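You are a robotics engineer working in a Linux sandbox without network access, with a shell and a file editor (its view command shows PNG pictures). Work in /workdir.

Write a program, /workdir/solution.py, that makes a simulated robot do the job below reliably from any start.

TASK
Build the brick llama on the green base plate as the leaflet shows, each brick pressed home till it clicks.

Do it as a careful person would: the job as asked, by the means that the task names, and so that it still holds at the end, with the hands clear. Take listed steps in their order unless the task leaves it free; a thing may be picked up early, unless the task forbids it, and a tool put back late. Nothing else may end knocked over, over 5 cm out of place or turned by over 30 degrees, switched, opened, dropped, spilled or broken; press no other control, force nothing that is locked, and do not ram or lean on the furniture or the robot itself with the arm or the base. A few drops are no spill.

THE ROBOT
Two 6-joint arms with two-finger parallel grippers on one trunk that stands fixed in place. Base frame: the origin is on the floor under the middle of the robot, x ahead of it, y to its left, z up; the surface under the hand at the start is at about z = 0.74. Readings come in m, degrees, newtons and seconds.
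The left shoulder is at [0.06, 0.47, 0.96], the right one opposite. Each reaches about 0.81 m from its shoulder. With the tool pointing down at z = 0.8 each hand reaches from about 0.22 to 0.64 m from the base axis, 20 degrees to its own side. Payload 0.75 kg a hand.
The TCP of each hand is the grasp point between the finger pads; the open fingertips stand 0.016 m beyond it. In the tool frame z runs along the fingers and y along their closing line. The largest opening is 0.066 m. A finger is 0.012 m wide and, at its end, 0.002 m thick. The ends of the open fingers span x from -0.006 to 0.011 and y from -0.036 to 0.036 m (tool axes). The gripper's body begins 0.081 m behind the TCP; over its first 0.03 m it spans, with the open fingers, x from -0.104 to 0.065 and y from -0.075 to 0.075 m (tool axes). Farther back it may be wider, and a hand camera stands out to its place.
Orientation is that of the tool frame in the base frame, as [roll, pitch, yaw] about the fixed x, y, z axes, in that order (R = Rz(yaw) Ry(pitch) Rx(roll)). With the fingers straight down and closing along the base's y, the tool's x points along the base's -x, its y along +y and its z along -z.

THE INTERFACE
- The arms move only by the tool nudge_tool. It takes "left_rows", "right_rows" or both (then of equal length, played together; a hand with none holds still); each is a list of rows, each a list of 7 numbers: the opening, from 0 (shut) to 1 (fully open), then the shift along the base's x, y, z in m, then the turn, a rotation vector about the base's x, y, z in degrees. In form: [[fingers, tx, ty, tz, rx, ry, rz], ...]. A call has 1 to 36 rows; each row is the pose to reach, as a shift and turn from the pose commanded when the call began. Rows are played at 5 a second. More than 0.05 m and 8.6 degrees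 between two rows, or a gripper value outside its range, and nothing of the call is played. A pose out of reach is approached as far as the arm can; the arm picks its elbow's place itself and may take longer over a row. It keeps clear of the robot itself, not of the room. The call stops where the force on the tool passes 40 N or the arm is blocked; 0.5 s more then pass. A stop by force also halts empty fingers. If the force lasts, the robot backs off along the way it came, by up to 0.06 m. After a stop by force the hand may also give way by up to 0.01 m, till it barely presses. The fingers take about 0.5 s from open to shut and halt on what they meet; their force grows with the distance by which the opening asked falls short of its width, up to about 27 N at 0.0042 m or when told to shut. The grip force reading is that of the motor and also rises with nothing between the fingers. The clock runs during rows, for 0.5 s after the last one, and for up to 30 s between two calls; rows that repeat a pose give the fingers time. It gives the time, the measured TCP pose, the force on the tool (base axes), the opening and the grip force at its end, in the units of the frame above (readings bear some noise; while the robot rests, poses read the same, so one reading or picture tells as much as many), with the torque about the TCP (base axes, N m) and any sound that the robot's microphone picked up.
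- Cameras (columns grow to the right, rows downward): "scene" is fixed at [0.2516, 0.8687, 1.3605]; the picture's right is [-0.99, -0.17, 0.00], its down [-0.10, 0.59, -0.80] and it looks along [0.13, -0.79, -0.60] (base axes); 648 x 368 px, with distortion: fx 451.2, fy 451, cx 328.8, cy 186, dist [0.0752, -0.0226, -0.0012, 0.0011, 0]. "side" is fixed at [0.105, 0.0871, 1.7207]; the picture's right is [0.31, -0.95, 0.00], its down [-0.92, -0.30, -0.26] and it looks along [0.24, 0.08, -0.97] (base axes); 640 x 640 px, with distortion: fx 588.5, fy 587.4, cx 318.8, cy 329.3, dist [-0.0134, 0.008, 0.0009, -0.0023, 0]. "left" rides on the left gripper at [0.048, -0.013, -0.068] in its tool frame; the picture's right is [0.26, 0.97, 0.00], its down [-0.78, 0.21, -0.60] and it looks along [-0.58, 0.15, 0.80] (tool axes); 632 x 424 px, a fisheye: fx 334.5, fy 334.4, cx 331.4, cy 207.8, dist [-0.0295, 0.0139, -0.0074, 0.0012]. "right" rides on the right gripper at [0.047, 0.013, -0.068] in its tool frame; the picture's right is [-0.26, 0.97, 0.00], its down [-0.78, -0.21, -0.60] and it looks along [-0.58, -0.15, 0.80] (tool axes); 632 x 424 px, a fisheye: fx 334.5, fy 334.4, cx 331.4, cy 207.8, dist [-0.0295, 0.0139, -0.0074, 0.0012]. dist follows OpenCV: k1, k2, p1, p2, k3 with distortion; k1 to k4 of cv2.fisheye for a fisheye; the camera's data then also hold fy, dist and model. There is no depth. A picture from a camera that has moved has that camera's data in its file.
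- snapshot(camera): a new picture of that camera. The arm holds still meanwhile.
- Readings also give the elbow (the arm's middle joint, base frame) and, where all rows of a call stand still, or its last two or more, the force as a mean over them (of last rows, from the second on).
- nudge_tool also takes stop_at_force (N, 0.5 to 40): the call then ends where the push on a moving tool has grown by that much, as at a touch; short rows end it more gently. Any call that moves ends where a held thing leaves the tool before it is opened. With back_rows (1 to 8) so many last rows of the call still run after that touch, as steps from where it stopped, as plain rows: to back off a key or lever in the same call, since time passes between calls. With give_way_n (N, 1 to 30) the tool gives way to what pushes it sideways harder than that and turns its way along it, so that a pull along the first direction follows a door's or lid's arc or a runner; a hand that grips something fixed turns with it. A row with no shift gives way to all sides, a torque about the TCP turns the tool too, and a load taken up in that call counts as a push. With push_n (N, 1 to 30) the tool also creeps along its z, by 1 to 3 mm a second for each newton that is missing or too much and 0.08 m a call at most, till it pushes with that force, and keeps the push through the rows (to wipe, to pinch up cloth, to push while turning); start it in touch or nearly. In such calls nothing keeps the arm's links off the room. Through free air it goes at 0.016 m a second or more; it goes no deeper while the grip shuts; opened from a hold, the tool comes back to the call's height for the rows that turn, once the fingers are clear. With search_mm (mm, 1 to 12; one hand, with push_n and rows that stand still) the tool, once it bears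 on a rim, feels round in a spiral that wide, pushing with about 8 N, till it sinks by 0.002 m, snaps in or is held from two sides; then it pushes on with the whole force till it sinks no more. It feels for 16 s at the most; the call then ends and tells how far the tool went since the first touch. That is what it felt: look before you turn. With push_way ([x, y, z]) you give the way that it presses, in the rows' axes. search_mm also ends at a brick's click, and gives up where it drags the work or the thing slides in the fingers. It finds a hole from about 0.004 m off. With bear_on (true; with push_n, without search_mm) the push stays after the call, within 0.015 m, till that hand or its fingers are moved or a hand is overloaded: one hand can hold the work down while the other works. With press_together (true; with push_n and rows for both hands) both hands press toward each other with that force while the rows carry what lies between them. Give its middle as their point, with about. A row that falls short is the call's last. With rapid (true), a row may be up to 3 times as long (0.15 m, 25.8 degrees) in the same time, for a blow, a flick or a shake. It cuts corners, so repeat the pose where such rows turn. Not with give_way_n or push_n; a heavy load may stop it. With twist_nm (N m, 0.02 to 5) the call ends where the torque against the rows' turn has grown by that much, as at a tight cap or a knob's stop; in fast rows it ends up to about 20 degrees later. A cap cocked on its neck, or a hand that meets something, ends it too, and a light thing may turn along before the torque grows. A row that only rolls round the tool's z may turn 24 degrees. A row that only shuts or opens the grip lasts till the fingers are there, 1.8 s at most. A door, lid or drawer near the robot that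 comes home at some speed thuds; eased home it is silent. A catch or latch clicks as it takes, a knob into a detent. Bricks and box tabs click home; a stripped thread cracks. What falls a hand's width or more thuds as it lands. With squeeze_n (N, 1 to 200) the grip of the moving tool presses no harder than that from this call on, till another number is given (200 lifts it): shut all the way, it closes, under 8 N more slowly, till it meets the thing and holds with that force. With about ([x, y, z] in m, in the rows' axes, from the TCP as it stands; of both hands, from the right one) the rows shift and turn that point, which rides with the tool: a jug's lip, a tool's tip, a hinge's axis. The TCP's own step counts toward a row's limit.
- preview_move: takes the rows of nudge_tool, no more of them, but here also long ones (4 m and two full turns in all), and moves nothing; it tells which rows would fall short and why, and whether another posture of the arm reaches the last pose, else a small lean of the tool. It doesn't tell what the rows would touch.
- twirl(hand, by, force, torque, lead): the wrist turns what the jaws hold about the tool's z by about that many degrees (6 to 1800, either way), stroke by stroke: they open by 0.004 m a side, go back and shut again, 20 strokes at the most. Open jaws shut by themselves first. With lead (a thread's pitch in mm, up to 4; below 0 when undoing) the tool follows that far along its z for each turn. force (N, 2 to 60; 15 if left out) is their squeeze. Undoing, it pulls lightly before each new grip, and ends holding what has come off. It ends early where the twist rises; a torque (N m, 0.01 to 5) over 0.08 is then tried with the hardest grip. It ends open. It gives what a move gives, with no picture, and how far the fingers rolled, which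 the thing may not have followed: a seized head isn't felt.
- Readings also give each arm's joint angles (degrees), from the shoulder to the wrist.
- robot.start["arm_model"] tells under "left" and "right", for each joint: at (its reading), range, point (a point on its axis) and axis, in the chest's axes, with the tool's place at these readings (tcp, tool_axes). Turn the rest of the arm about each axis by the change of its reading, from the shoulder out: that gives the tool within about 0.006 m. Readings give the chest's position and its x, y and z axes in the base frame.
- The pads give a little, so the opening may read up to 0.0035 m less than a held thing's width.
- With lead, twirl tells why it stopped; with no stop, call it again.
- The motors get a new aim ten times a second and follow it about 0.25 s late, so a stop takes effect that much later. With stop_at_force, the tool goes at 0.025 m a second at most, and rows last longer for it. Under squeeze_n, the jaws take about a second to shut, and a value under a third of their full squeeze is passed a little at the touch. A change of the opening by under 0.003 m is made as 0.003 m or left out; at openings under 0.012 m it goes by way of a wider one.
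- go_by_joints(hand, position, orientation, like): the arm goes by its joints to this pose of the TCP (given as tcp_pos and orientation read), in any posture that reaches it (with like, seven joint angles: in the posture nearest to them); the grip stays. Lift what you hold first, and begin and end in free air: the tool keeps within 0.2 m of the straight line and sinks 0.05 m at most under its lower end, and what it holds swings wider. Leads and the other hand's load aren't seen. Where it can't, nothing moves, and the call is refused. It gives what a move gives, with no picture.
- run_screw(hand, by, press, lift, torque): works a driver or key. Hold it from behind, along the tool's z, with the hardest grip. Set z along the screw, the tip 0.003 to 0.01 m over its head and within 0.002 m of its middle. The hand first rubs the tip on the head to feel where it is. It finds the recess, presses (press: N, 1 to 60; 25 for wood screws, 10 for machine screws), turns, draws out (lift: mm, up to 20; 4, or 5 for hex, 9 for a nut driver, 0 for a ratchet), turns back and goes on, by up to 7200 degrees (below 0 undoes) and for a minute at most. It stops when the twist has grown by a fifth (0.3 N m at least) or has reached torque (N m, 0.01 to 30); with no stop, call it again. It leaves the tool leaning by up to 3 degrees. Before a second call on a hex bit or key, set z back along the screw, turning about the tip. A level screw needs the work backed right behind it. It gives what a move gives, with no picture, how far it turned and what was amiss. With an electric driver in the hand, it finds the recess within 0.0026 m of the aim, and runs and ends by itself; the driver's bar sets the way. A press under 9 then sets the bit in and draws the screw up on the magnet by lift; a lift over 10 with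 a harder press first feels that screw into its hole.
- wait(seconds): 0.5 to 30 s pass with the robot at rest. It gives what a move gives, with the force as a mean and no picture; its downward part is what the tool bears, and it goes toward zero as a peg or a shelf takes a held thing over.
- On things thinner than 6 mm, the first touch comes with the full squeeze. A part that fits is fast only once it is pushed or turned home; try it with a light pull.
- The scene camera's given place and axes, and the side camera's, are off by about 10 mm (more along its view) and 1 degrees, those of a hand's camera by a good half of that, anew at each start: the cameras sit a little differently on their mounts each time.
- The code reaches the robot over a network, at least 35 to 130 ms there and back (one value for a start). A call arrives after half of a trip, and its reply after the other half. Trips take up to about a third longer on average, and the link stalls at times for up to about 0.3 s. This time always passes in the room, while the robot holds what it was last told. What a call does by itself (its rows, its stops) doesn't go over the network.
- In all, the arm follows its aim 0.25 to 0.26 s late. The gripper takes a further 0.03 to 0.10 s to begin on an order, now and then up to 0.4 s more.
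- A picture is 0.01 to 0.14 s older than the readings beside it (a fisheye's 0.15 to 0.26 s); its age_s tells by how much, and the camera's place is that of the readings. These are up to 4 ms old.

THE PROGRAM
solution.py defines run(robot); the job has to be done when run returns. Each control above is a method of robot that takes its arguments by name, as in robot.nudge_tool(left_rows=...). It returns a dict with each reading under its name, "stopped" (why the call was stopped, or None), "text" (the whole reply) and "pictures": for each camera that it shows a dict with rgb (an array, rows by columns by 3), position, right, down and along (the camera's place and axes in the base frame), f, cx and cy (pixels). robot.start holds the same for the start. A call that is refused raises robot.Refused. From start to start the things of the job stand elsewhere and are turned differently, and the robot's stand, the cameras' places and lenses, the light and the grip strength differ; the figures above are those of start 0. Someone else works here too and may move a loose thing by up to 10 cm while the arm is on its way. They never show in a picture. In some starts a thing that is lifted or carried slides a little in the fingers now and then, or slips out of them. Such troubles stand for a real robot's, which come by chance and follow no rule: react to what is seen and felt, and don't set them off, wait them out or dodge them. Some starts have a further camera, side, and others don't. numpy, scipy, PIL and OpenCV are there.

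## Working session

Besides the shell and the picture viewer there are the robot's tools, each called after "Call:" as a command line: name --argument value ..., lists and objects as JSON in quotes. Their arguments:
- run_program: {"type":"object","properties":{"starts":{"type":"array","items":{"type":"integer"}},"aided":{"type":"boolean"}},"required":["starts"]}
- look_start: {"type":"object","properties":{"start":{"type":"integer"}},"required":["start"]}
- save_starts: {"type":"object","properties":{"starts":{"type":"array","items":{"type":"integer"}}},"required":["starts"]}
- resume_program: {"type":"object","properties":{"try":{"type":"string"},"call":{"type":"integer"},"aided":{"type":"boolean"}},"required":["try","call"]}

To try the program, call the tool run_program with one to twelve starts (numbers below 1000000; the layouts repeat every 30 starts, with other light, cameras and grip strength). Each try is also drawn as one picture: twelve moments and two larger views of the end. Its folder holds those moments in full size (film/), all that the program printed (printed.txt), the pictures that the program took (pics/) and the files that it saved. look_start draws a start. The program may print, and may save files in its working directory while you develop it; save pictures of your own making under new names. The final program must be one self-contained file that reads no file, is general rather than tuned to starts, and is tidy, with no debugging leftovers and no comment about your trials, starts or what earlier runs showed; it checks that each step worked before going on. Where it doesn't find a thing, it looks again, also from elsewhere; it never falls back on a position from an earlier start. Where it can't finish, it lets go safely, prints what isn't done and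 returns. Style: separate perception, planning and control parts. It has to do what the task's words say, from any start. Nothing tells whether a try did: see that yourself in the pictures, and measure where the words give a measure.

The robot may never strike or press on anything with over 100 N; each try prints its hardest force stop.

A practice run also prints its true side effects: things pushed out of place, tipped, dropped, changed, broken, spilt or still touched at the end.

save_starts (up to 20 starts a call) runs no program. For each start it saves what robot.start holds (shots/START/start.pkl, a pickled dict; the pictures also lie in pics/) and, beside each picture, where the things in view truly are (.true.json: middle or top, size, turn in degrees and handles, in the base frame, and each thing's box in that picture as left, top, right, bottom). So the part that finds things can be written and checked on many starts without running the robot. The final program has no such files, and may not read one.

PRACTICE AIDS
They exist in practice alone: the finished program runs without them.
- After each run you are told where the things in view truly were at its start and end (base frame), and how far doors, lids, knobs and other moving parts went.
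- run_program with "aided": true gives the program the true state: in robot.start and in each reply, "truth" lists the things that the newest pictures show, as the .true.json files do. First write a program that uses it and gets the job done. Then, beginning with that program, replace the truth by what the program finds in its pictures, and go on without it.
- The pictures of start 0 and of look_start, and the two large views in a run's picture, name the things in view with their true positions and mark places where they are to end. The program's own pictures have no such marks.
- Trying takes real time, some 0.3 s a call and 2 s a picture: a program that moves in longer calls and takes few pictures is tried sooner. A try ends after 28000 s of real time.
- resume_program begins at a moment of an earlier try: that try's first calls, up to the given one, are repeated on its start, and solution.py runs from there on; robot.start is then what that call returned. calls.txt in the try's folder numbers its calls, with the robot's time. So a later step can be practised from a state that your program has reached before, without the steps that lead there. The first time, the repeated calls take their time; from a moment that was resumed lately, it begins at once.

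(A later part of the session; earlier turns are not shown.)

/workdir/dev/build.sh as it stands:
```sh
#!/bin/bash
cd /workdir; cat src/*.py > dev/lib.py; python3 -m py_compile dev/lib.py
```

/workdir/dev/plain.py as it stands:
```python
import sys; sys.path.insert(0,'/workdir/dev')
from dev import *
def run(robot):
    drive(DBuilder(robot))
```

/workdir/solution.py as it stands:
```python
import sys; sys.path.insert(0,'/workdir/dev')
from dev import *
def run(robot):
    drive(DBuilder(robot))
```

```bash
cd /workdir && sh dev/build.sh && cp dev/plain.py solution.py && cat src/i_build.py
```

```text
# Spots on the table from which each hand's camera surveys it, with the heading of the hand in degrees.
SURVEY = {"right": [(0.36, -0.14, -30), (0.52, -0.14, -30), (0.44, -0.10, 30), (0.32, -0.02, 0)],
          "left": [(0.32, 0.08, 0), (0.37, 0.12, -30), (0.52, 0.18, -30), (0.48, 0.20, 30), (0.32, 0.30, 0),
                   (0.36, 0.38, 30)]}
PARKING = {"left": pose((0.30, 0.47, 1.0), tool_axes(0, 0)), "right": pose((0.30, -0.47, 1.0), tool_axes(0, 0))}
MOST_MOVES = 120
SWEEPS_IN_VAIN = 6


@dataclass(eq=False)
class Load:
    """The brick between the fingers: its kind, its pose in the tool frame, its grasp, and all that rides with it."""

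    kind: Kind
    place: np.ndarray
    grasp: Grasp
    parts: list

    @property
    def width(self):
        return self.grasp.width

    def hides(self, picture, tool):
        """A picture from that tool pose with the brick counted as in the way."""
        return picture.behind([hull_planes(apply(tool @ self.place, self.kind.shape.box))])

    def points(self):
        return np.concatenate([apply(self.place @ place, box_skin(shape.box[[0, -1]].T, 17 * MM))
                               for shape, place in self.parts])


class Builder:
    """Carries out the planner's moves, checking each by sight and feel."""

    def __init__(self, robot):
        self.ear = Ear()
        self.arms = {side: Arm(robot, side, self.ear) for side in SURVEY}
        self.scene = Scene()
        self.planner = Planner(self.scene, {side: arm.kinematics for side, arm in self.arms.items()})
        self.arm = None
        self.load = None
        self.trouble_spot = None
        self.surveyed = False
        self.sweeps = 0
        self.unfound = []

    # ----- Getting about -----

    def travel(self, goal):
        arm, load = self.arm, self.load
        room = Room(self.scene, model=load is None or len(load.parts) == 1)
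        gap = load.width if load else max(arm.gap, arm.opening)
        arm.follow(room.route(arm.kinematics, arm.tool, goal, gap, load and load.points()))

    def park(self, side):
        self.arm = self.arms[side]
        if norm((self.arm.tool - PARKING[side])[:3, 3]) > 0.03:
            self.travel(PARKING[side])

    def use(self, side):
        """Makes one arm the working one, with the other out of its way."""
        if self.arm is not self.arms[side]:
            self.park("left" if side == "right" else "right")
            self.arm = self.arms[side]

    # ----- Looking -----

    def viewpoint(self, side, spot, heading):
        """A clear pose within reach from which the camera looks down on a spot, or None."""
        arm, room = self.arms[side], Room(self.scene)
        past_load = 0.55 * np.sign(arm.nominal[1, 3]) * bool(self.load)
        for distance, turn, lean in grid([0.22, 0.29], np.array([0, -25, 25, -50, 50]) * DEG, np.arange(-15, 31, 5) * DEG):
            sight = arm.nominal[:3, 3] + arm.nominal[:3, :3] @ unit(np.array([past_load, -0.28, 1])) * distance
            axes = tool_axes(heading + turn, lean)
            tool = pose(spot - axes @ sight, axes)
            if arm.kinematics.reaches(tool, 15 * MM) and room.clearance(arm.kinematics, tool, FULL_GAP) > 25 * MM:
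                return tool
        return None

    def look(self):
        """A picture of the working hand's camera, with the held brick counted as in the way."""
        picture = self.arm.look()
        return self.load.hides(picture, self.arm.tool) if self.load else picture

    def look_at(self, spot, heading):
        """A picture of a spot from above, by the working hand if it can get there; None if no hand can."""
        for side in sorted(self.arms, key=lambda side: side != self.arm.side)[:1 if self.load else 2]:
            tool = self.viewpoint(side, spot, heading)
            if tool is not None:
                self.use(side)
                self.arm.opening = 0 if self.load else FULL_GAP
                self.travel(tool)
                return self.look()
        return None

    def survey_with(self, side):
        """Takes one hand's survey pictures, finds its camera's mount from the fingers in them, and calibrates it."""
        self.use(side)
        arm, taken = self.arm, []
        for number, (x, y, heading) in enumerate(SURVEY[side]):
            tool = self.viewpoint(side, np.array([x, y, BOARD_Z]), heading * DEG)
            if tool is not None:
                arm.opening = FULL_GAP * (0.8 if number % 2 else 1)
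                self.travel(raised(tool, 8 * MM))
                arm.land(tool, 8 * MM * UP)
                taken.append((arm.snapshot(), arm.angles, arm.gap))
        arm.eye.mount = fit_mount([(data, gap) for data, _, gap in taken], arm.nominal)[0]
        shots = [Shot(arm.eye, angles, arm.picture(data, angles, gap)) for data, angles, gap in taken]
        for shot in shots:
            shot.things = find_things(shot.picture, KINDS + [PLATE], shot.picture.eye[:3, 3] + [0.07, 0, 0], 0.22)
        calibrate(shots)
        return shots

    def survey(self):
        """Calibrates both arms and their cameras, and maps the table."""
        scene = self.scene
        scene.heights[:] = BOARD_Z + 0.04
        shots = [shot for side in SURVEY for shot in self.survey_with(side)]
        self.misfit = calibrate(shots)
        for arm in self.arms.values():
            arm.kinematics.limits += arm.eye.offsets[:, None]
        scene.map_table([shot.picture for shot in shots])
        plates = [(thing, shot) for shot in shots for thing in shot.things if thing.kind == PLATE and scene.plausible(thing)]
        plates.sort(key=lambda entry: -entry[0].evidence)
        if plates:
            scene.locate_plate([shot.picture for _, shot in plates[:3]], [plates[0][0].place])
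        for shot in shots:
            picture = scene.masked(shot.picture)
            scene.learn(picture, [refined(picture, fitted(picture, t.kind, t.place)) for t in shot.things if t.kind != PLATE])
        self.surveyed = True
        return shots

    def sweep(self, done):
        """Looks the table over, from the spot of the last trouble outward and each time from elsewhere, till done."""
        scene, self.sweeps = self.scene, self.sweeps + 1
        spots = list(grid([0.32, 0.49], [-0.15, 0.02, 0.19, 0.36], [BOARD_Z]))
        if self.trouble_spot is not None:
            first = np.r_[self.trouble_spot[:2], BOARD_Z]
            spots = [first, first] + sorted(spots, key=lambda spot: norm(spot - first))
        for number, spot in enumerate(spots):
            picture = self.look_at(spot, (0, 40, -40)[(number + self.sweeps - 1) % 3] * DEG)
            if picture is not None:
                if scene.plate is None or not scene.plate_seen:
                    scene.search_plate(picture)
                scene.look_over(picture, spot, 0.17, scene.missing())
            if done():
                return

    def search(self):
        """Looks for the plate and for bricks that are not known, unless that has just been in vain."""
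        scene = self.scene
        missing = scene.missing()
        if not scene.plate_seen or set(missing) - set(self.unfound) or scene.to_do[0].kind not in [t.kind for t in scene.loose]:
            self.sweep(lambda: scene.plate_seen and not scene.missing())
            self.unfound = scene.missing()
        if not scene.plate_seen:
            raise Mishap("the plate is not to be seen")

    def find_plate(self, picture):
        """Finds the plate about where it was, or gives it up as moved."""
        if not self.scene.locate_plate([picture], [self.scene.plate]):
            self.scene.plate_seen = False
            self.scene.search_plate(picture)
            raise Mishap("the plate is not where it was")

    # ----- Taking and laying down -----

    def seize(self, place, grasp, room):
        """Brings the open fingers along their length round a brick at that place, and shuts them."""
        arm, tool = self.arm, place @ grasp.approach
        arm.opening = room.opening(arm.kinematics, [tool, backed(tool, 15 * MM)], grasp.span) or grasp.span + 7 * MM
        for _ in range(3):
            arm.land(tool, -12 * MM * tool[:3, 2])
            error = difference(tool, arm.tool)[:3]
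            if error[2] < -5 * MM or norm(error) < 2.5 * MM:
                break
        if norm(error) > 5 * MM:
            raise Mishap("the fingers do not get round the brick")
        arm.grip(0, rows=5)

    def confirm(self, move):
        """Looks for the brick of a move under the hand and gives its place; None if it is not where it was.

        If it could not be made out from here before, and has since been seen again from elsewhere, that counts.
        """
        scene, brick, shape = self.scene, move.brick, move.brick.kind.shape
        picture = self.arm.look()
        seen = scene.look_over(picture, brick.middle, 0.06 + shape.half[0], [] if brick.upright else [brick.kind])
        for thing in seen:
            place = shape.turned_like(thing.place, move.place)
            if thing.kind == brick.kind and near(move.place, place, 8 * MM, 10 * DEG):
                return place
        if self.planner.wariness(move.side, move.approach) and not any(map(brick.overlaps, seen)):
            return move.place
        self.planner.failures.append((move.side, move.approach))
        scene.loose = [t for t in scene.loose if t is not brick] + [t for t in seen if t not in scene.loose]
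        scene.look_over(picture, brick.middle, 0.16)
        return None

    def pick(self, move):
        """Takes hold of the loose brick; tells whether it was still where the move takes it to be."""
        arm, scene, kind = self.arm, self.scene, move.brick.kind
        arm.opening = min(move.grasp.span + 20 * MM, FULL_GAP)
        self.travel(hovering(move.approach))
        place = self.confirm(move)
        if place is None:
            return False
        scene.loose = [thing for thing in scene.loose if not thing.overlaps(Thing(kind, place))]
        self.seize(place, move.grasp, Room(scene))
        self.load = Load(kind, move.grasp.held(arm.tool, place), move.grasp, [(kind.shape, np.eye(4))])
        self.check_grip()
        if not (move.step and near(move.place, move.goal, ON_SEAT, 10 * DEG)):
            arm.straight(raised(arm.tool, PLACE_HOVER))
        return True

    def holds(self):
        return self.load.width - 5 * MM < self.arm.gap < self.load.grasp.span + 3 * MM

    def check_grip(self):
        if not self.holds():
            raise Mishap(f"the {self.load.kind} is not in the fingers")

    def see_load(self):
        """Takes a picture, finds the held brick in it, and gives the picture with that brick in the way."""
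        arm, load = self.arm, self.load
        self.check_grip()
        picture = arm.look()
        fit = fit_held(picture, load.kind, arm.tool, arm.tool @ load.place)
        if fit.quality() > 0.25:
            load.place = inv(arm.tool) @ fit.place
        return load.hides(picture, arm.tool)

    def holding(self, place):
        """The tool pose that puts the held brick at that place."""
        return place @ inv(self.load.place)

    def loosen(self, room):
        arm, width = self.arm, self.load.width
        arm.grip(room.opening(arm.kinematics, [arm.tool], width) or width + 7 * MM)

    def release(self, room):
        """Lets go and lifts the hand; a finger that lies under the brick is first drawn out."""
        self.loosen(room)
        self.load = None
        if abs(self.arm.tool[2, 1]) > 0.5:
            self.arm.straight(backed(self.arm.tool, 30 * MM))
        self.arm.straight(raised(self.arm.tool, PLACE_HOVER))

    def put_down(self, goal):
        """Lays the held brick on the board; where it has slipped too far to come level, it is let go askew."""
        arm, scene, load = self.arm, self.scene, self.load
        self.travel(raised(self.holding(goal), PLACE_HOVER))
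        scene.look_over(self.see_load(), goal[:3, 3], 0.08)
        if any(thing.gap_to(apply(goal, load.kind.shape.filling)).min() < 12 * MM for thing in scene.loose):
            raise Mishap("something lies where the brick was to go")
        tool = self.holding(goal)
        if not self.planner.can_place(arm.side, Room(scene), tool, load.width):
            tool = goal @ load.grasp.tool
        lowest = apply(tool @ load.place, load.kind.shape.solid)[:, 2].min()
        arm.land(raised(tool, BOARD_Z + 0.5 * MM - lowest), 10 * MM * UP, touching=True)
        self.release(Room(scene))
        self.trouble_spot = goal[:3, 3]
        evidence = 60 if tilt_of(goal) < 1 * DEG else 0
        scene.loose.append(Thing(load.kind, load.kind.shape.settled(goal), evidence=evidence, view=0.6))

    def lay_aside(self):
        """Lays the held brick on the nearest free spot."""
        arm, load = self.arm, self.load
        shape = load.kind.shape
        rest = np.eye(4) if tilt_of(arm.tool @ load.place) < 35 * DEG else shape.resting((arm.tool @ load.place)[:3, :3])
        for goal in self.planner.free_goals(arm.side, load.grasp, shape, rest, arm.tool[:3, 3], Room(self.scene)):
            return self.put_down(goal)
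        raise Mishap("there is no free spot for the brick")

    def lower_load(self):
        """Lowers the load where it is, as far as there is room, and lets it go."""
        arm, scene, load = self.arm, self.scene, self.load
        room, tool, points = Room(scene, model=len(load.parts) == 1), arm.tool, load.points()
        while room.clearance(arm.kinematics, tool, arm.gap, points) > 1 * MM:
            tool = raised(tool, -1 * MM)
        with suppress(Mishap):
            arm.straight(tool)
        if len(load.parts) > 1:
            scene.plate = arm.tool @ load.place @ load.parts[0][1]
        self.release(room)

    def carry_plate(self, move):
        arm, scene, step = self.arm, self.scene, move.step
        arm.opening = min(move.grasp.span + 20 * MM, FULL_GAP)
        self.travel(hovering(move.approach))
        self.find_plate(arm.look())
        others = [other for other in scene.built if other is not step]
        self.seize(scene.plate @ step.place, move.grasp, Room(scene, built=others))
        parts = [(shape, inv(step.place) @ place) for shape, place in model_parts(scene.built)]
        self.load = Load(step.kind, move.grasp.held(arm.tool, scene.plate @ step.place), move.grasp, parts)
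        scene.plate_seen = False
        self.check_grip()
        arm.straight(raised(arm.tool, PLACE_HOVER))
        self.travel(raised(self.holding(move.goal), PLACE_HOVER))
        self.see_load()
        arm.land(self.holding(move.goal), 10 * MM * UP, touching=True)
        scene.plate = move.goal @ inv(step.place)
        self.make_fast(step)
        self.release(Room(scene, built=others))
        self.find_plate(arm.look())

    # ----- Building -----

    def view_seat(self, seat):
        """Holds the brick over its seat, but so far aside that the camera sees the llama, and finds the llama."""
        arm, load, scene = self.arm, self.load, self.scene
        room, outline = Room(scene), model_outline(scene.built)
        hover = self.holding(raised(seat, PLACE_HOVER))

        def sight(tool):
            seen = load.hides(arm.foresee(tool), tool).visible(outline, scene.plate)
            return (seen.kinds == EDGE).sum() + 0.2 * len(seen.points) - norm((tool - hover)[:3, 3]) / MM

        shifts = grid([0, -0.025, -0.05], [0, -0.035, 0.035], [0]) @ rot((0, 0, yaw_of(hover))).T
        tools = [tool for tool in (shifted(hover, shift) for shift in shifts) if arm.kinematics.reaches(tool, 2 * MM)
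                 and room.clearance(arm.kinematics, tool, load.width, load.points()) > 10 * MM]
        self.travel(max(tools, key=sight, default=hover))
        self.find_plate(self.see_load())

    def misalignment(self, step):
        """Looks at the held brick and the llama; gives how far the brick is beside its seat, and how far above it."""
        picture = self.see_load()
        if not self.scene.track_plate(picture):
            self.find_plate(picture)
        feet = step.kind.shape.studs * [1, 1, 0]
        errors = apply(inv(self.scene.plate @ step.place) @ self.arm.tool @ self.load.place, feet) - feet
        return norm(errors[:, :2]).max(), errors[:, 2].mean()

    def all_fast(self, step):
        """Whether the step's brick and all before it have clicked, and none has popped open since."""
        return self.ear.fast >= len({*self.scene.built, step})

    def press_home(self, step, patience):
        """Presses the held brick down, harder while it is on the studs but silent; tells whether it has sunk.

        A brick that stays up is given so many presses if it sits true, and one if it does not.
        """
        arm, plate = self.arm, self.scene.plate
        point = apply(plate @ step.place, (step.held_at * PITCH, 0, 0))
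        for presses, force in enumerate(np.arange(8 + 2.6 * step.studs, 36, 5), 1):
            slant = step.slant * DEG * (1.5 if self.ear.fast < len(self.scene.built) else 1)
            arm.press(force * plate[:3, :3] @ rot((0, slant, 0)) @ -UP, point)
            aside, height = self.misalignment(step)
            sunk = height < 1.5 * MM and aside < 2 * MM
            astray = height > 3 * MM and (aside > 0.45 * MM or presses >= patience)
            if (height < 2 * MM and self.all_fast(step)) or astray or arm.force[2] > 29:
                break
        arm.relax()
        return sunk or self.all_fast(step)

    def make_fast(self, step, patience=4):
        """Presses till all joints have clicked and stay shut when the fingers open; tells whether the brick is on.

        A brick that lies flush after the hardest presses is home, also where its click has not been heard.
        """
        for _ in range(3):
            if (step not in self.scene.built or not self.all_fast(step)) and not self.press_home(step, patience):
                return False
            self.loosen(Room(self.scene, built=[other for other in self.scene.built if other is not step]))
            if self.all_fast(step):
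                return True
            self.arm.grip(0, rows=5)
        self.ear.fast += self.ear.clicks == 0
        return True

    def seated(self, step, height):
        """The tool pose that holds the brick that high over its seat."""
        kinematics, tool = self.arm.kinematics, self.holding(self.scene.plate @ step.place)
        if (Room(self.scene).clearance(kinematics, tool, self.load.width + 4 * MM) < 0.3 * MM
                or not all(kinematics.reaches(raised(tool, h), 2 * MM) for h in (0, PLACE_HOVER))):
            raise Mishap(f"the {step.kind} cannot be brought to its seat as it is held")
        return raised(tool, height)

    def feel_for_studs(self, step, patience):
        """Sets the held brick on its studs, some times over till it sits true; tells whether it has gone home."""
        arm, scene = self.arm, self.scene
        beside = [other for other in scene.built if other.layer == step.layer and abs(other.middle - step.middle) < 2.6]
        away = sum(np.sign(step.middle - other.middle) for other in beside) * 1.5 * MM * scene.plate[:3, 0]
        arm.straight(shifted(self.seated(step, 30 * MM), 2 * away))
        arm.land(shifted(self.seated(step, 9 * MM), 1.5 * away), 9 * MM * UP + away)
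        self.misalignment(step)
        bias = np.zeros(3)
        for _ in range(5):
            goal = self.seated(step, 2.5 * MM)
            arm.land(shifted(goal, -bias), 9 * MM * UP + away, touching=True)
            bias += 0.4 * (arm.tool - goal)[:3, 3] * [1, 1, 0]
            aside, height = self.misalignment(step)
            if height > STUD_HEIGHT + 0.7 * MM:
                bias += 0.5 * MM * UP
            if (aside < 1 * MM or height < 2.5 * MM) and self.make_fast(step, patience):
                return True
        return False

    def comes_off(self):
        """Lifts the held brick off the studs and tells whether it came alone; a plate that comes along is put back."""
        arm, scene, low = self.arm, self.scene, self.arm.tool
        arm.straight(raised(low, 15 * MM))
        picture = self.see_load()
        stays, follows = (fit_model(picture, scene.built, move @ scene.plate) for move in (np.eye(4), arm.tool @ inv(low)))
        if follows.evidence() > max(stays.evidence(), 0) + 20:
            arm.land(low, 10 * MM * UP, touching=True)
            return False
        arm.straight(raised(low, PLACE_HOVER))
        return True

    def set_on(self, step):
        """Brings the held brick to its studs, unless it is on them, and presses it home, harder with each round."""
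        scene = self.scene
        for patience in (2, 3, 4):
            if near(self.arm.tool @ self.load.place, scene.plate @ step.place, 2 * ON_SEAT, 20 * DEG):
                aside, height = self.misalignment(step)
                if (aside < 1.5 * MM or height < 2.5 * MM) and self.make_fast(step, patience):
                    return
                if not self.comes_off():
                    continue
            self.view_seat(scene.plate @ step.place)
            if self.feel_for_studs(step, patience):
                return
        if not self.comes_off():
            self.release(Room(scene))
        raise Mishap(f"the {step.kind} does not click")

    def attach(self, step):
        """Adds the held brick to the llama."""
        scene, ear = self.scene, self.ear
        self.trouble_spot = (scene.plate @ step.place)[:3, 3]
        ear.clicks, ear.fast = 0, min(ear.fast, len(scene.built))
        try:
            self.set_on(step)
        except Mishap:
            if not self.all_fast(step):
                raise
        room = Room(scene)
        scene.built.append(step)
        self.release(room)

    def carry_out(self, move):
        self.use(move.side)
        self.trouble_spot = move.place[:3, 3]
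        if move.brick is None:
            self.carry_plate(move)
        elif self.pick(move):
            self.attach(move.step) if move.step else self.put_down(move.goal)

    def recover(self):
        """Gets the working hand free and empty after a mishap."""
        arm, scene = self.arm, self.scene
        if self.load and not self.holds():
            self.trouble_spot, self.load = arm.tool[:3, 3], None
        if self.load is None:
            arm.grip(max(arm.opening, arm.gap + 6 * MM))
        if Room(scene).clearance(arm.kinematics, arm.tool, arm.gap, self.load and self.load.points()) < 25 * MM:
            arm.straight(raised(arm.tool, PLACE_HOVER))
        if self.load and len(self.load.parts) > 1:
            self.lower_load()
        elif self.load:
            if not scene.plate_seen:
                self.sweep(lambda: scene.plate_seen)
            self.lay_aside()

    def inspect(self):
        """Looks at the finished llama from two sides, and takes steps back whose bricks are not on it."""
        scene = self.scene
        pictures = [self.look_at(raised(scene.plate, 0.07)[:3, 3], heading * DEG) for heading in (-40, 40)]
        absent = [set(scene.absent(picture)) for picture in pictures if picture is not None]
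        while absent and all(scene.built[-1] in steps for steps in absent):
            print(f"The {scene.built.pop().kind} is not on the llama.")
            self.ear.fast = len(scene.built)

    def build(self):
        troubled, move, patience = False, None, SWEEPS_IN_VAIN
        for _ in range(MOST_MOVES):
            try:
                if troubled:
                    self.recover()
                troubled, move = False, None
                if not self.surveyed:
                    self.survey()
                if not self.scene.to_do:
                    self.inspect()
                if not self.scene.to_do:
                    return
                self.search()
                move = self.planner.next_move()
                if move is None:
                    self.sweep(lambda: False)
                else:
                    self.carry_out(move)
                    patience = self.sweeps + SWEEPS_IN_VAIN
            except Mishap as mishap:
                print(f"Mishap: {mishap}.")
                if move and not troubled:
                    self.planner.failures.append((move.side, move.approach))
                troubled = True
            if self.sweeps >= patience:
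                return

    def withdraw(self):
        """Lays down what may still be held and takes both hands away from the work."""
        for way_to_let_go in (self.recover, self.lower_load):
            with suppress(Mishap):
                if self.load:
                    way_to_let_go()
        for side in 2 * sorted(self.arms, key=lambda side: side != self.arm.side):
            with suppress(Mishap):
                self.park(side)


def run(robot):
    builder = Builder(robot)
    builder.build()
    builder.withdraw()
    left = builder.scene.to_do
    print("Not built: " + ", ".join(str(step.kind) for step in left) if left else "The llama is built.")
```

```bash
cd /workdir && cat src/g_plan.py
```

```text
# =============================================================================
# Planning
# =============================================================================

LEAFLET_SLOPE = 60 * DEG
TRUNK_X = 0.165
TIP_HEIGHT = 8.5 * MM
WIDEST_GRASP = 50 * MM
PICK_HOVER = 60 * MM
PLACE_HOVER = 40 * MM
ON_SEAT = 7 * MM
PICK_SLACK = 1 * MM
PRESS_SLACK = 14 * MM
LEANS = np.array([0, 8, -8, 16, -16, 24, -24, 30, -30, 35, -35, 40, -40, 44, 48]) * DEG


class Room:
    """What the hand has to keep off: the trunk, the table, the leaflet, bricks and what stands beside the board."""

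    def __init__(self, scene, without=(), built=None, model=True, spare=0.0):
        self.scene = scene
        parts = [(thing.kind.shape, thing.place, 0) for thing in scene.loose if thing not in without]
        parts += [(shape, place, spare) for shape, place in scene.model(built) if model]
        self.frames = np.array([inv(place @ pose(shape.box.mean(0))) for shape, place, _ in parts]).reshape(-1, 4, 4)
        self.halves = np.array([np.ptp(shape.box, axis=0) / 2 + more for shape, _, more in parts]).reshape(-1, 1, 3)

    def distance(self, points):
        """How far points are from the nearest brick or the leaflet."""
        beyond = abs(apply(self.frames, points)) - self.halves
        bricks = (norm(np.maximum(beyond, 0)) + np.minimum(beyond.max(-1), 0)).min(0, initial=1)
        leaflet = (points - [self.scene.leaflet_x, 0, BOARD_Z]) @ [-np.sin(LEAFLET_SLOPE), 0, np.cos(LEAFLET_SLOPE)]
        return np.minimum(bricks, leaflet)

    def clearance(self, kinematics, tool, gap, load=None):
        """The room left around the hand, the forearm and the points of a load, given in the tool frame."""
        local, margins = hand_points(round(gap, 3))
        forearm = np.linspace(kinematics.wrist(tool), kinematics.elbow(kinematics.angles(tool)), 10)
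        points, margins = np.r_[apply(tool, local), forearm], np.r_[margins, np.full(10, 0.05)]
        ground = np.where(self.scene.on_board(points, -3 * MM), BOARD_Z, TABLE_Z)
        floor = np.where(margins > 5 * MM, self.scene.height_under(points), ground)
        room = (np.minimum(self.distance(points), points[:, 2] - floor) - margins).min()
        room = min(room, points[:-10, 0].min() - TRUNK_X)
        if load is not None:
            carried = apply(tool, load)
            room = min(room, self.distance(carried).min(), carried[:, 2].min() - BOARD_Z)
        return room

    def opening(self, kinematics, tools, width):
        """The widest of some finger gaps round a brick that keeps the hand clear at these poses, or None."""
        for side, needed in ((10, 6), (7, 4), (5, 2.5), (3.5, 1.5)):
            gap = min(width + 2 * side * MM, FULL_GAP)
            if all(self.clearance(kinematics, tool, gap) > needed * MM for tool in tools):
                return gap
        return None

    def route(self, kinematics, start, goal, gap, load=None):
        """Joint angles from one tool pose to another, over the lowest of some heights that is clear."""
        def lifted(tool, z):
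            high = raised(tool, max(z - tool[2, 3], 0))
            inward = unit((kinematics.shoulder - kinematics.wrist(high)) * [1, 1, 0])
            while kinematics.slack(high) < 0:
                high = shifted(high, 5 * MM * inward)
            return high

        needed = min(22 * MM, *(self.clearance(kinematics, end, gap, load) - 3 * MM for end in (start, goal)))
        best = -np.inf, None
        for z in (0, *np.arange(0.82, 1.04, 0.03)):
            over = [kinematics.angles(lifted(end, z)) for end in (start, goal)]
            legs = [kinematics.line(start, kinematics.tool(over[0])), kinematics.arc(*over),
                    kinematics.line(kinematics.tool(over[1]), goal)]
            rooms = [min(self.clearance(kinematics, kinematics.tool(a), gap, load) for a in leg) for leg in legs]
            room = min(rooms[0] - needed, rooms[1] - 22 * MM, rooms[2] - needed)
            if room > best[0] + 1 * MM:
                best = room, np.r_[legs[0], legs[0][-1:], legs[1], legs[1][-1:], legs[2]]
            if room > 0:
                break
        return best[1]


@dataclass(eq=False)
class Grasp:
    """The tool's pose in a brick's frame while it holds the brick, and that at which its fingers close.

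    The two differ in a grasp askew, where the pads turn the brick; the fingers then have to span more than its width.
    """

    tool: np.ndarray
    approach: np.ndarray
    width: float
    span: float
    lean: float

    def held(self, tool, place):
        """The pose in the tool frame of a brick that lay at a place, once the pads have centred it between them."""
        miss = difference(tool, place @ self.approach) * [1, 0, 1, 0, 1, 0]
        return pose(miss[:3], miss[3:]) @ inv(self.tool)


def grasp_at(point, heading, lean, width, skew=0.0, frame=np.eye(4)):
    """A grasp with the lower corner of the fingertips at the height of the point, and the pads centred over it."""
    tools = []
    for axes in (tool_axes(heading, lean), tool_axes(heading + skew, lean)):
        tip = point + 4.5 * MM * (abs(np.sin(lean)) * UP + axes[:, 2] * [1, 1, 0])
        tools.append(inv(frame) @ pose(tip - axes @ FINGERTIP, axes))
    return Grasp(*tools, width, width / np.cos(skew) + 16 * MM * abs(np.tan(skew)), lean)


@lru_cache
def grasps_of(shape, held_at=0.0, widest=33 * MM):
    """The grasps of an upright brick, that many studs along its length from its middle."""
    point = np.array([held_at * PITCH, 0, TIP_HEIGHT])
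    quarters = (0, 2) if held_at else range(4)
    ways = [(quarter * np.pi / 2, 2 * shape.half[1 - quarter % 2]) for quarter in quarters]
    return [grasp_at(point, heading, lean, width) for heading, width in ways for lean in LEANS if width < widest]


@lru_cache
def lifting_grasps(shape):
    """The grasps that are good for carrying an upright brick."""
    off_middle = min(round(shape.half[0] / PITCH - 1, 1), 1.5)
    places = [-0.3] if shape.form == "slope" else sorted({0, -off_middle, off_middle})
    return [grasp for held_at in places for grasp in grasps_of(shape, held_at, WIDEST_GRASP)]


@lru_cache
def fetching_grasps(shape):
    """Grasps askew or near an end, which only serve to fetch an upright brick from the limit of the reach."""
    leans, height = [*LEANS[abs(LEANS) > 20 * DEG], 52 * DEG], 10 * MM * UP
    if shape.form == "round":
        return [grasp_at(height, heading, lean, 2 * shape.half[0])
                for heading, lean in grid(np.arange(24) * 15 * DEG, leans)]
    grasps = []
    for quarter, skew, lean in grid(range(4), np.array([0, 15, -15, 30, -30, 42, -42]) * DEG, leans):
        along, across = np.roll(shape.half, int(quarter))
        spare = max(along - 7.5 * MM - 17 * MM * abs(np.tan(skew)), 0)
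        point = rot((0, 0, quarter * np.pi / 2))[:, 0] * -spare * np.sign(lean) + height
        if shape.form == "slope":
            point = np.array([0, 0, 2.5]) * MM if quarter % 2 else np.array([-4.8, 0, 5]) * MM
        grasp = grasp_at(point, quarter * np.pi / 2, lean, 2 * across, skew)
        if abs(np.tan(skew)) < 0.75 * along / across and grasp.span < FULL_GAP - 7 * MM:
            grasps.append(grasp)
    return grasps


def fallen_grasps(brick, skews=(0,)):
    """The grasps of a fallen brick across its upright faces."""
    shape, axes, tilt = brick.kind.shape, brick.place[:3, :3], tilt_of(brick.place)
    lines = [axes[:, 0], axes[:, 1]] if tilt > 160 * DEG else [unit(np.cross(axes[:, 2], UP))]
    if tilt < 105 * DEG:
        lines.append(axes[:, 2])
    point = apply(brick.place, shape.box.mean(0) - [5 * MM * (shape.form == "slope"), 0, 0]) - 3 * MM * UP
    point[2] = max(point[2], BOARD_Z + 3 * MM)
    for line in lines:
        width = np.ptp(shape.solid @ axes.T @ line)
        for sign, lean, skew in grid([1, -1], LEANS, skews) if width < WIDEST_GRASP else ():
            yield grasp_at(point, np.arctan2(sign * line[1], sign * line[0]) - np.pi / 2, lean, width, skew, brick.place)


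def turnovers(brick):
    """Ways to roll a fallen brick toward upright, as (grasp, the brick's turn when it is let go).

    The hand swings about its closing line. The long brick, which it cannot span, is tipped sideways off its flank.
    """
    shape, axes = brick.kind.shape, brick.place[:3, :3]
    for grasp in fallen_grasps(brick):
        closing_line = (brick.place @ grasp.tool)[:3, 1]
        hand, margins = hand_points(round(grasp.width + 7 * MM, 3))
        if abs(closing_line @ axes[:, 2]) > 0.9 and 2 * shape.half[0] > WIDEST_GRASP:
            axis, rolls = unit(np.cross(axes[:, 2], UP)), [49]
        else:
            axis, rolls = closing_line * np.sign(grasp.lean), [66, 78, 90] * bool(abs(grasp.lean) > 20 * DEG)
        for roll in rolls:
            turn, short = (rot(axis * angle * DEG) @ axes for angle in (roll, roll - 6))
            heights = apply(shape.resting(turn) @ grasp.tool, hand)[:, 2] - margins
            if heights.min() > 1.5 * MM and tilt_of(shape.settled(pose(turn=short))) < tilt_of(axes) - 45 * DEG:
                yield grasp, turn


def shiftings(brick):
    """Ways to carry a fallen brick as it lies, in the form of turnovers."""
    return ((grasp, brick.place[:3, :3]) for grasp in fallen_grasps(brick, np.array([0, 15, -15, 28, -28]) * DEG))


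def backed(tool, distance):
    return tool @ pose(-distance * UP)


def hovering(tool):
    """The pose from which a hand looks at what it is about to grasp: back along its fingers, and not too flat."""
    excess = max(np.pi - tilt_of(tool) - 42 * DEG, 0)
    return backed(pose(tool[:3, 3], rot(excess * unit(np.cross(UP, tool[:3, 2]))) @ tool[:3, :3]), PICK_HOVER)


def strain(kinematics, tools, least):
    """The cost of working near the end of the reach; infinite with less than the least slack."""
    slack = kinematics.slack(tools)
    return np.where(slack < least, np.inf, (np.maximum(least + 30 * MM - slack, 0) / (20 * MM)) ** 2)


def lean_cost(grasp, pressing):
    return (grasp.lean / ((14 if pressing else 32) * DEG)) ** 2


def lifting_cost(grasp):
    return lean_cost(grasp, False) + grasp.width / 0.05 + (grasp.span - grasp.width) / 0.01


def promising(costs, count=300):
    """Indices of finite costs from the least upward, skipping more and more of them."""
    order = np.argsort(costs, None)[:np.isfinite(costs).sum()]
    ranks = np.unique(np.geomspace(1, len(order), count).astype(int)) - 1 if len(order) else []
    return zip(*np.unravel_index(order[ranks], costs.shape))


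@dataclass(eq=False)
class Move:
    """One hand takes a brick from a place to a goal: onto the llama as a step, or elsewhere on the board.

    Without a loose brick, the hand carries the plate by the brick of the step.
    """

    side: str
    brick: Thing
    place: np.ndarray
    grasp: Grasp
    goal: np.ndarray
    step: Step = None
    cost: float = 0.0

    @property
    def approach(self):
        return self.place @ self.grasp.approach


class Planner:
    """Chooses what to do next from what is known of the scene."""

    def __init__(self, scene, arms):
        self.scene, self.arms = scene, arms
        self.site = None
        self.failures = []

    def wariness(self, side, tool):
        """A cost for doing again what has just failed."""
        return 3 * sum(side == other and near(tool, failed, 0.02, 0.3) for other, failed in self.failures)

    def can_pick(self, side, room, place, grasp):
        kinematics, tool = self.arms[side], place @ grasp.approach
        poses = [tool, backed(tool, 15 * MM), hovering(tool)]
        return (all(kinematics.reaches(p, PICK_SLACK) for p in (*poses, raised(tool, PLACE_HOVER)))
                and room.opening(kinematics, poses, grasp.span) is not None)

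    def can_place(self, side, room, tool, width, slack=PICK_SLACK):
        kinematics, poses = self.arms[side], [tool, raised(tool, 12 * MM), raised(tool, PLACE_HOVER)]
        return all(kinematics.reaches(p, slack) for p in poses) and room.opening(kinematics, poses, width) is not None

    def effort(self, side, tool, slack):
        kinematics = self.arms[side]
        return float(strain(kinematics, tool, slack)) + 0.4 * (kinematics.angles(tool)[5] / (120 * DEG)) ** 2

    def ways_to_press(self, step, plate, leeway=2.5):
        """The hands and grasps that could press the brick of a step home, as (cost, side, grasp)."""
        stand = copy.copy(self.scene)
        stand.plate = plate
        room = Room(stand, without=stand.loose, built=LLAMA[:LLAMA.index(step)])
        ways = []
        for side in self.arms:
            for grasp in grasps_of(step.kind.shape, step.held_at):
                tool = plate @ step.place @ grasp.tool
                if abs(grasp.lean) < 33 * DEG and self.can_place(side, room, tool, grasp.width, PRESS_SLACK):
                    cost = self.effort(side, tool, PRESS_SLACK) + lean_cost(grasp, True) + self.wariness(side, tool)
                    ways.append((cost, side, grasp))
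        least = min((way[0] for way in ways), default=0)
        return [way for way in ways if way[0] < least + leeway]

    def ways_to_pick(self, brick, room, options, turns=None):
        """Of options (cost, side, grasp), the moves that can pick the brick up, the cheapest first."""
        moves = []
        for cost, side, grasp in options:
            for turn in turns or brick.kind.shape.alike():
                tool = brick.place @ turn @ grasp.approach
                if self.arms[side].slack(tool) > PICK_SLACK:
                    total = cost + self.effort(side, tool, PICK_SLACK) + self.wariness(side, tool)
                    moves.append(Move(side, brick, brick.place @ turn, grasp, None, cost=total))
        moves.sort(key=lambda move: move.cost)
        return (move for move in moves if self.can_pick(move.side, room, move.place, move.grasp))

    def ways_to_lift(self, brick, room, sorts=(lifting_grasps, fetching_grasps)):
        """The moves that can lift an upright brick with the first of these sorts of grasp that allows any."""
        shape = brick.kind.shape
        for grasps in sorts:
            options = [(lifting_cost(grasp) + norm(apply(grasp.tool, FINGERTIP)[:2]) / 0.02, side, grasp)
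                       for grasp in grasps(shape) for side in self.arms]
            moves = self.ways_to_pick(brick, room, options, shape.alike()[:1])
            for first in moves:
                return chain([first], moves)
        return []

    def spots(self, shape, room, reserved):
        """Poses on the board with free room around a brick, and the cost of each."""
        points = grid(np.arange(0.26, 0.58, 0.015), np.arange(-0.3, 0.45, 0.015), [BOARD_Z])
        poses = flat_poses(np.concatenate([np.c_[points, np.full(len(points), yaw)] for yaw in np.arange(12) * np.pi / 6]))
        poses = poses[self.scene.on_board(apply(poses, shape.box), 12 * MM).all(1)]
        edge = apply(poses, box_skin([*np.c_[-shape.half, shape.half], (5 * MM, 5 * MM)], 17 * MM)[::2])
        free = room.distance(edge.reshape(-1, 3)).reshape(len(poses), -1).min(1)
        if reserved is not None:
            free = np.minimum(free, (abs(apply(inv(reserved), edge)[..., :2]) - PLATE.shape.half).max(-1).min(1))
        return poses[free > 16 * MM], np.maximum(45 * MM - free[free > 16 * MM], 0) / (15 * MM)

    def stage(self, brick, step, lifts):
        """A move that lays a brick on a free spot from which, in its turn, one hand can press it home."""
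        room, later_room = Room(self.scene, [brick]), self.room_at(step, [brick], 12 * MM)
        poses, costs = self.spots(brick.kind.shape, room, None if step is LLAMA[0] else self.site)
        presses = self.ways_to_press(step, later_room.scene.plate, leeway=2.5)
        if not (lifts and presses and len(poses)):
            return None
        costs += norm(poses[:, :3, 3] - brick.middle) / 0.3
        costs += np.min([cost + strain(self.arms[side], poses @ turn @ grasp.tool, PICK_SLACK + 8 * MM)
                         for cost, side, grasp in presses for turn in brick.kind.shape.alike()], 0)
        totals = np.array([costs + lift.cost + strain(self.arms[lift.side], poses @ lift.grasp.tool, PICK_SLACK + 3 * MM)
                           for lift in lifts])
        for k, n in promising(totals):
            lift, goal = lifts[k], poses[n]
            if (self.can_place(lift.side, room, goal @ lift.grasp.tool, lift.grasp.width)
                    and any(self.ways_to_pick(Thing(brick.kind, goal), later_room, presses))):
                return replace(lift, goal=goal)
        return None

    def free_goals(self, side, grasp, shape, rest, origin, room):
        """Free poses on the board, in the attitude rest, at which a hand can let a brick go; the nearest first."""
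        poses, costs = self.spots(shape, room, self.site)
        poses, costs = poses @ rest, costs + 2 * ~self.scene.on_board(poses[:, :3, 3], 80 * MM)
        costs += norm(poses[:, :3, 3] - origin) / 0.1 + strain(self.arms[side], poses @ grasp.tool, PICK_SLACK + 3 * MM)
        return (poses[n] for n in promising(costs, 100)
                if self.can_place(side, room, poses[n] @ grasp.tool, grasp.width))

    def ways_to_handle(self, brick, room, ways, slack=PICK_SLACK):
        """Of ways (grasp, turn) with a fallen brick, those that a hand can take, as (side, grasp, turn)."""
        options = [(self.effort(side, brick.place @ grasp.approach, slack) + lifting_cost(grasp) + 8 * tilt_of(turn)
                    + self.wariness(side, brick.place @ grasp.approach), side, grasp, turn)
                   for grasp, turn in ways for side in self.arms]
        return ((side, grasp, turn) for cost, side, grasp, turn in sorted(options, key=lambda option: option[0])
                if cost < np.inf and self.can_pick(side, room, brick.place, grasp))

    def can_take(self, brick, room):
        return any(self.ways_to_lift(brick, room) if brick.upright else self.ways_to_handle(brick, room, shiftings(brick)))

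    def lies_handy(self, brick, room):
        """Whether a brick could be lifted or, if it is not upright, turned over with reach to spare."""
        if brick.upright:
            return any(self.ways_to_lift(brick, room))
        return any(self.ways_to_handle(brick, room, turnovers(brick), 20 * MM))

    def turn_over(self, brick):
        """A move that rolls a fallen brick toward upright or, failing that, lays it where this can be done."""
        shape, room = brick.kind.shape, Room(self.scene, [brick])
        for ways in (turnovers, shiftings):
            for side, grasp, turn in islice(self.ways_to_handle(brick, room, ways(brick)), 10):
                for goal in self.free_goals(side, grasp, shape, shape.resting(turn), brick.middle, room):
                    if self.lies_handy(Thing(brick.kind, shape.settled(goal)), room):
                        return Move(side, brick, brick.place, grasp, goal)
        return None

    def room_at(self, step, without, spare):
        """The room as it will be when a step's turn has come, with so much to spare round the llama."""
        later = copy.copy(self.scene)
        later.built = LLAMA[:LLAMA.index(step)]
        later.plate = self.site if self.site is not None and later.built else later.plate
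        return Room(later, without, spare=spare)

    def awkwardness(self, plates):
        """For a stack of plate poses, the cost of the hardest step that is left."""
        return np.max([np.min([lean_cost(grasp, True) + strain(arm, plates @ raised(step.place, 0.02) @ grasp.tool, PRESS_SLACK)
                               for arm in self.arms.values() for grasp in grasps_of(step.kind.shape, step.held_at)
                               if abs(grasp.lean) < 20 * DEG], 0) for step in self.scene.to_do], 0)

    def in_the_way(self, plates, brick):
        points = apply(brick.place, brick.kind.shape.filling) - plates[:, None, :3, 3]
        return (abs(points @ plates[:, :3, :2]) - PLATE.shape.half).max(-1).min(-1) < 16 * MM

    def sites(self):
        """Poses to which the plate could be carried, first those where building is easy and few bricks lie."""
        yaws = np.arange(24) * np.pi / 12
        plates = flat_poses(grid(np.arange(0.28, 0.52, 0.015), np.arange(-0.2, 0.4, 0.015), [BOARD_Z], yaws))
        plates = plates[self.scene.on_board(apply(plates, PLATE.shape.box), 10 * MM).all(1)]
        centre = np.mean([brick.middle for brick in self.scene.loose], 0)
        costs = 3 * self.awkwardness(plates) + sum(self.in_the_way(plates, brick) for brick in self.scene.loose)
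        costs += norm(plates[:, :3, 3] - centre) / 0.15
        for site in (plates[n] for n in promising(costs)):
            if self.carry_plate(site) and all(self.can_take(b, Room(self.scene, [b])) for b in self.blockers(site)):
                yield site

    def blockers(self, site):
        return [brick for brick in self.scene.loose if self.in_the_way(site[None], brick)[0]]

    def make_way(self, brick):
        """A move that carries the llama away from a brick from which it keeps the hands."""
        scene = self.scene
        if not scene.built or self.can_take(brick, Room(scene, [brick])) or scene.lies_on_model(brick):
            return None
        later = copy.copy(scene)
        for later.plate in islice(self.sites(), 150):
            if not self.blockers(later.plate) and self.can_take(brick, Room(later, [brick], spare=12 * MM)):
                return self.carry_plate(later.plate)
        return None

    def carry_plate(self, site):
        """A move that takes the plate by one of its top bricks to the site, once that is clear."""
        built, room = self.scene.built or LLAMA[:1], Room(self.scene, self.blockers(site), model=False)
        tops = [s for s in built if not any(o.layer > s.layer and abs(o.middle - s.middle) < 2 for o in built)]
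        for step in sorted(tops, key=lambda s: abs(s.middle - 5)):
            around = Room(self.scene, built=[other for other in built if other is not step])
            place = self.scene.plate @ step.place
            options = [(lean_cost(grasp, False) + self.effort(side, place @ grasp.tool, PICK_SLACK), side, grasp)
                       for side in self.arms for grasp in grasps_of(step.kind.shape, step.held_at)]
            for cost, side, grasp in sorted(options, key=lambda option: option[0]):
                if (cost < np.inf and self.can_place(side, room, site @ step.place @ grasp.tool, grasp.width)
                        and self.can_pick(side, around, place, grasp)):
                    return Move(side, None, place, grasp, site @ step.place, step)
        return None

    def assignment(self):
        """A loose brick for each step that is left, as far as there are any; the best known and nearest first."""
        counts, chosen = Counter(step.kind for step in self.scene.to_do), {}
        for kind, count in counts.items():
            bricks = sorted((t for t in self.scene.loose if t.kind == kind), key=lambda t: -t.evidence * t.view)[:count]
            bricks.sort(key=lambda t: min(norm(t.middle - arm.shoulder) for arm in self.arms.values()))
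            chosen.update(zip((step for step in self.scene.to_do if step.kind == kind), bricks))
        return {step: chosen[step] for step in self.scene.to_do if step in chosen}

    def put_aside(self, step, bricks, unblock=True):
        """A move that stages the brick of a step or, first, a brick that is in the hand's way there."""
        brick = bricks[step]
        lifts = self.ways_to_lift(brick, Room(self.scene, [brick]))
        move = self.stage(brick, step, list(islice(lifts, 12)))
        if move or not unblock:
            return move
        for lift in islice(self.ways_to_lift(brick, Room(self.scene, bricks.values())), 6):
            for other in bricks:
                alone = Room(self.scene, [t for t in self.scene.loose if t is not bricks[other]])
                if other is not step and not self.can_pick(lift.side, alone, lift.place, lift.grasp):
                    move = self.put_aside(other, bricks, unblock=False)
                    if move:
                        return move
        return None

    def build_step(self, step, bricks):
        presses = self.ways_to_press(step, self.scene.plate)
        for brick in sorted((b for b in bricks.values() if b.kind == step.kind), key=lambda b: b is not bricks[step]):
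            for move in self.ways_to_pick(brick, Room(self.scene, [brick]), presses):
                return replace(move, step=step, goal=self.scene.plate @ step.place)
        return self.put_aside(step, bricks)

    def press_in_place(self, step):
        """A move that presses a brick home where it has dropped onto its seat."""
        scene, seat = self.scene, self.scene.plate @ step.place
        for brick in (brick for brick in scene.loose if brick.kind == step.kind):
            place = step.kind.shape.turned_like(brick.place, seat)
            if near(place, seat, ON_SEAT, 10 * DEG):
                presses = self.ways_to_press(step, scene.plate)
                for move in self.ways_to_pick(brick, Room(scene, [brick]), presses, [inv(brick.place) @ place]):
                    return replace(move, step=step, goal=seat)
        return None

    def face_plate(self):
        """Turns the llama's nose to the handier end of the bare plate."""
        plates = self.scene.plate @ np.array(PLATE.shape.alike())
        first = [min((way[0] for way in self.ways_to_press(LLAMA[0], plate)), default=50) for plate in plates]
        self.scene.plate = plates[np.argmin(3 * np.minimum(self.awkwardness(plates), 2) + first)]

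    def moves(self):
        """The moves that are called for, the most urgent first; None stands for one that cannot be made."""
        scene, bricks = self.scene, self.assignment()
        yield self.press_in_place(scene.to_do[0])
        yield from (self.turn_over(brick) for brick in bricks.values() if not brick.upright)
        yield from (self.put_aside(step, bricks) for step in bricks if scene.lies_on_model(bricks[step]))
        if not scene.built:
            self.face_plate()
        if self.awkwardness(scene.plate[None])[0] < (2 if len(scene.built) < 2 else 4):
            self.site = None
        elif self.site is None or not self.carry_plate(self.site):
            self.site = next(self.sites(), None)
        for step in list(bricks)[1:]:
            used = [bricks[earlier] for earlier in bricks if LLAMA.index(earlier) <= LLAMA.index(step)]
            if not any(self.ways_to_lift(bricks[step], self.room_at(step, used, 6 * MM), [lifting_grasps])):
                yield self.put_aside(step, bricks)
        if self.site is not None and scene.built:
            blockers = self.blockers(self.site)
            in_the_way = [step for step in bricks if bricks[step] in blockers]
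            yield from (self.put_aside(step, bricks) for step in in_the_way)
            if not in_the_way:
                yield self.carry_plate(self.site)
        if scene.to_do[0] in bricks:
            yield self.build_step(scene.to_do[0], bricks)
            yield self.make_way(bricks[scene.to_do[0]])

    def next_move(self):
        return next(filter(None, self.moves()), None)
```

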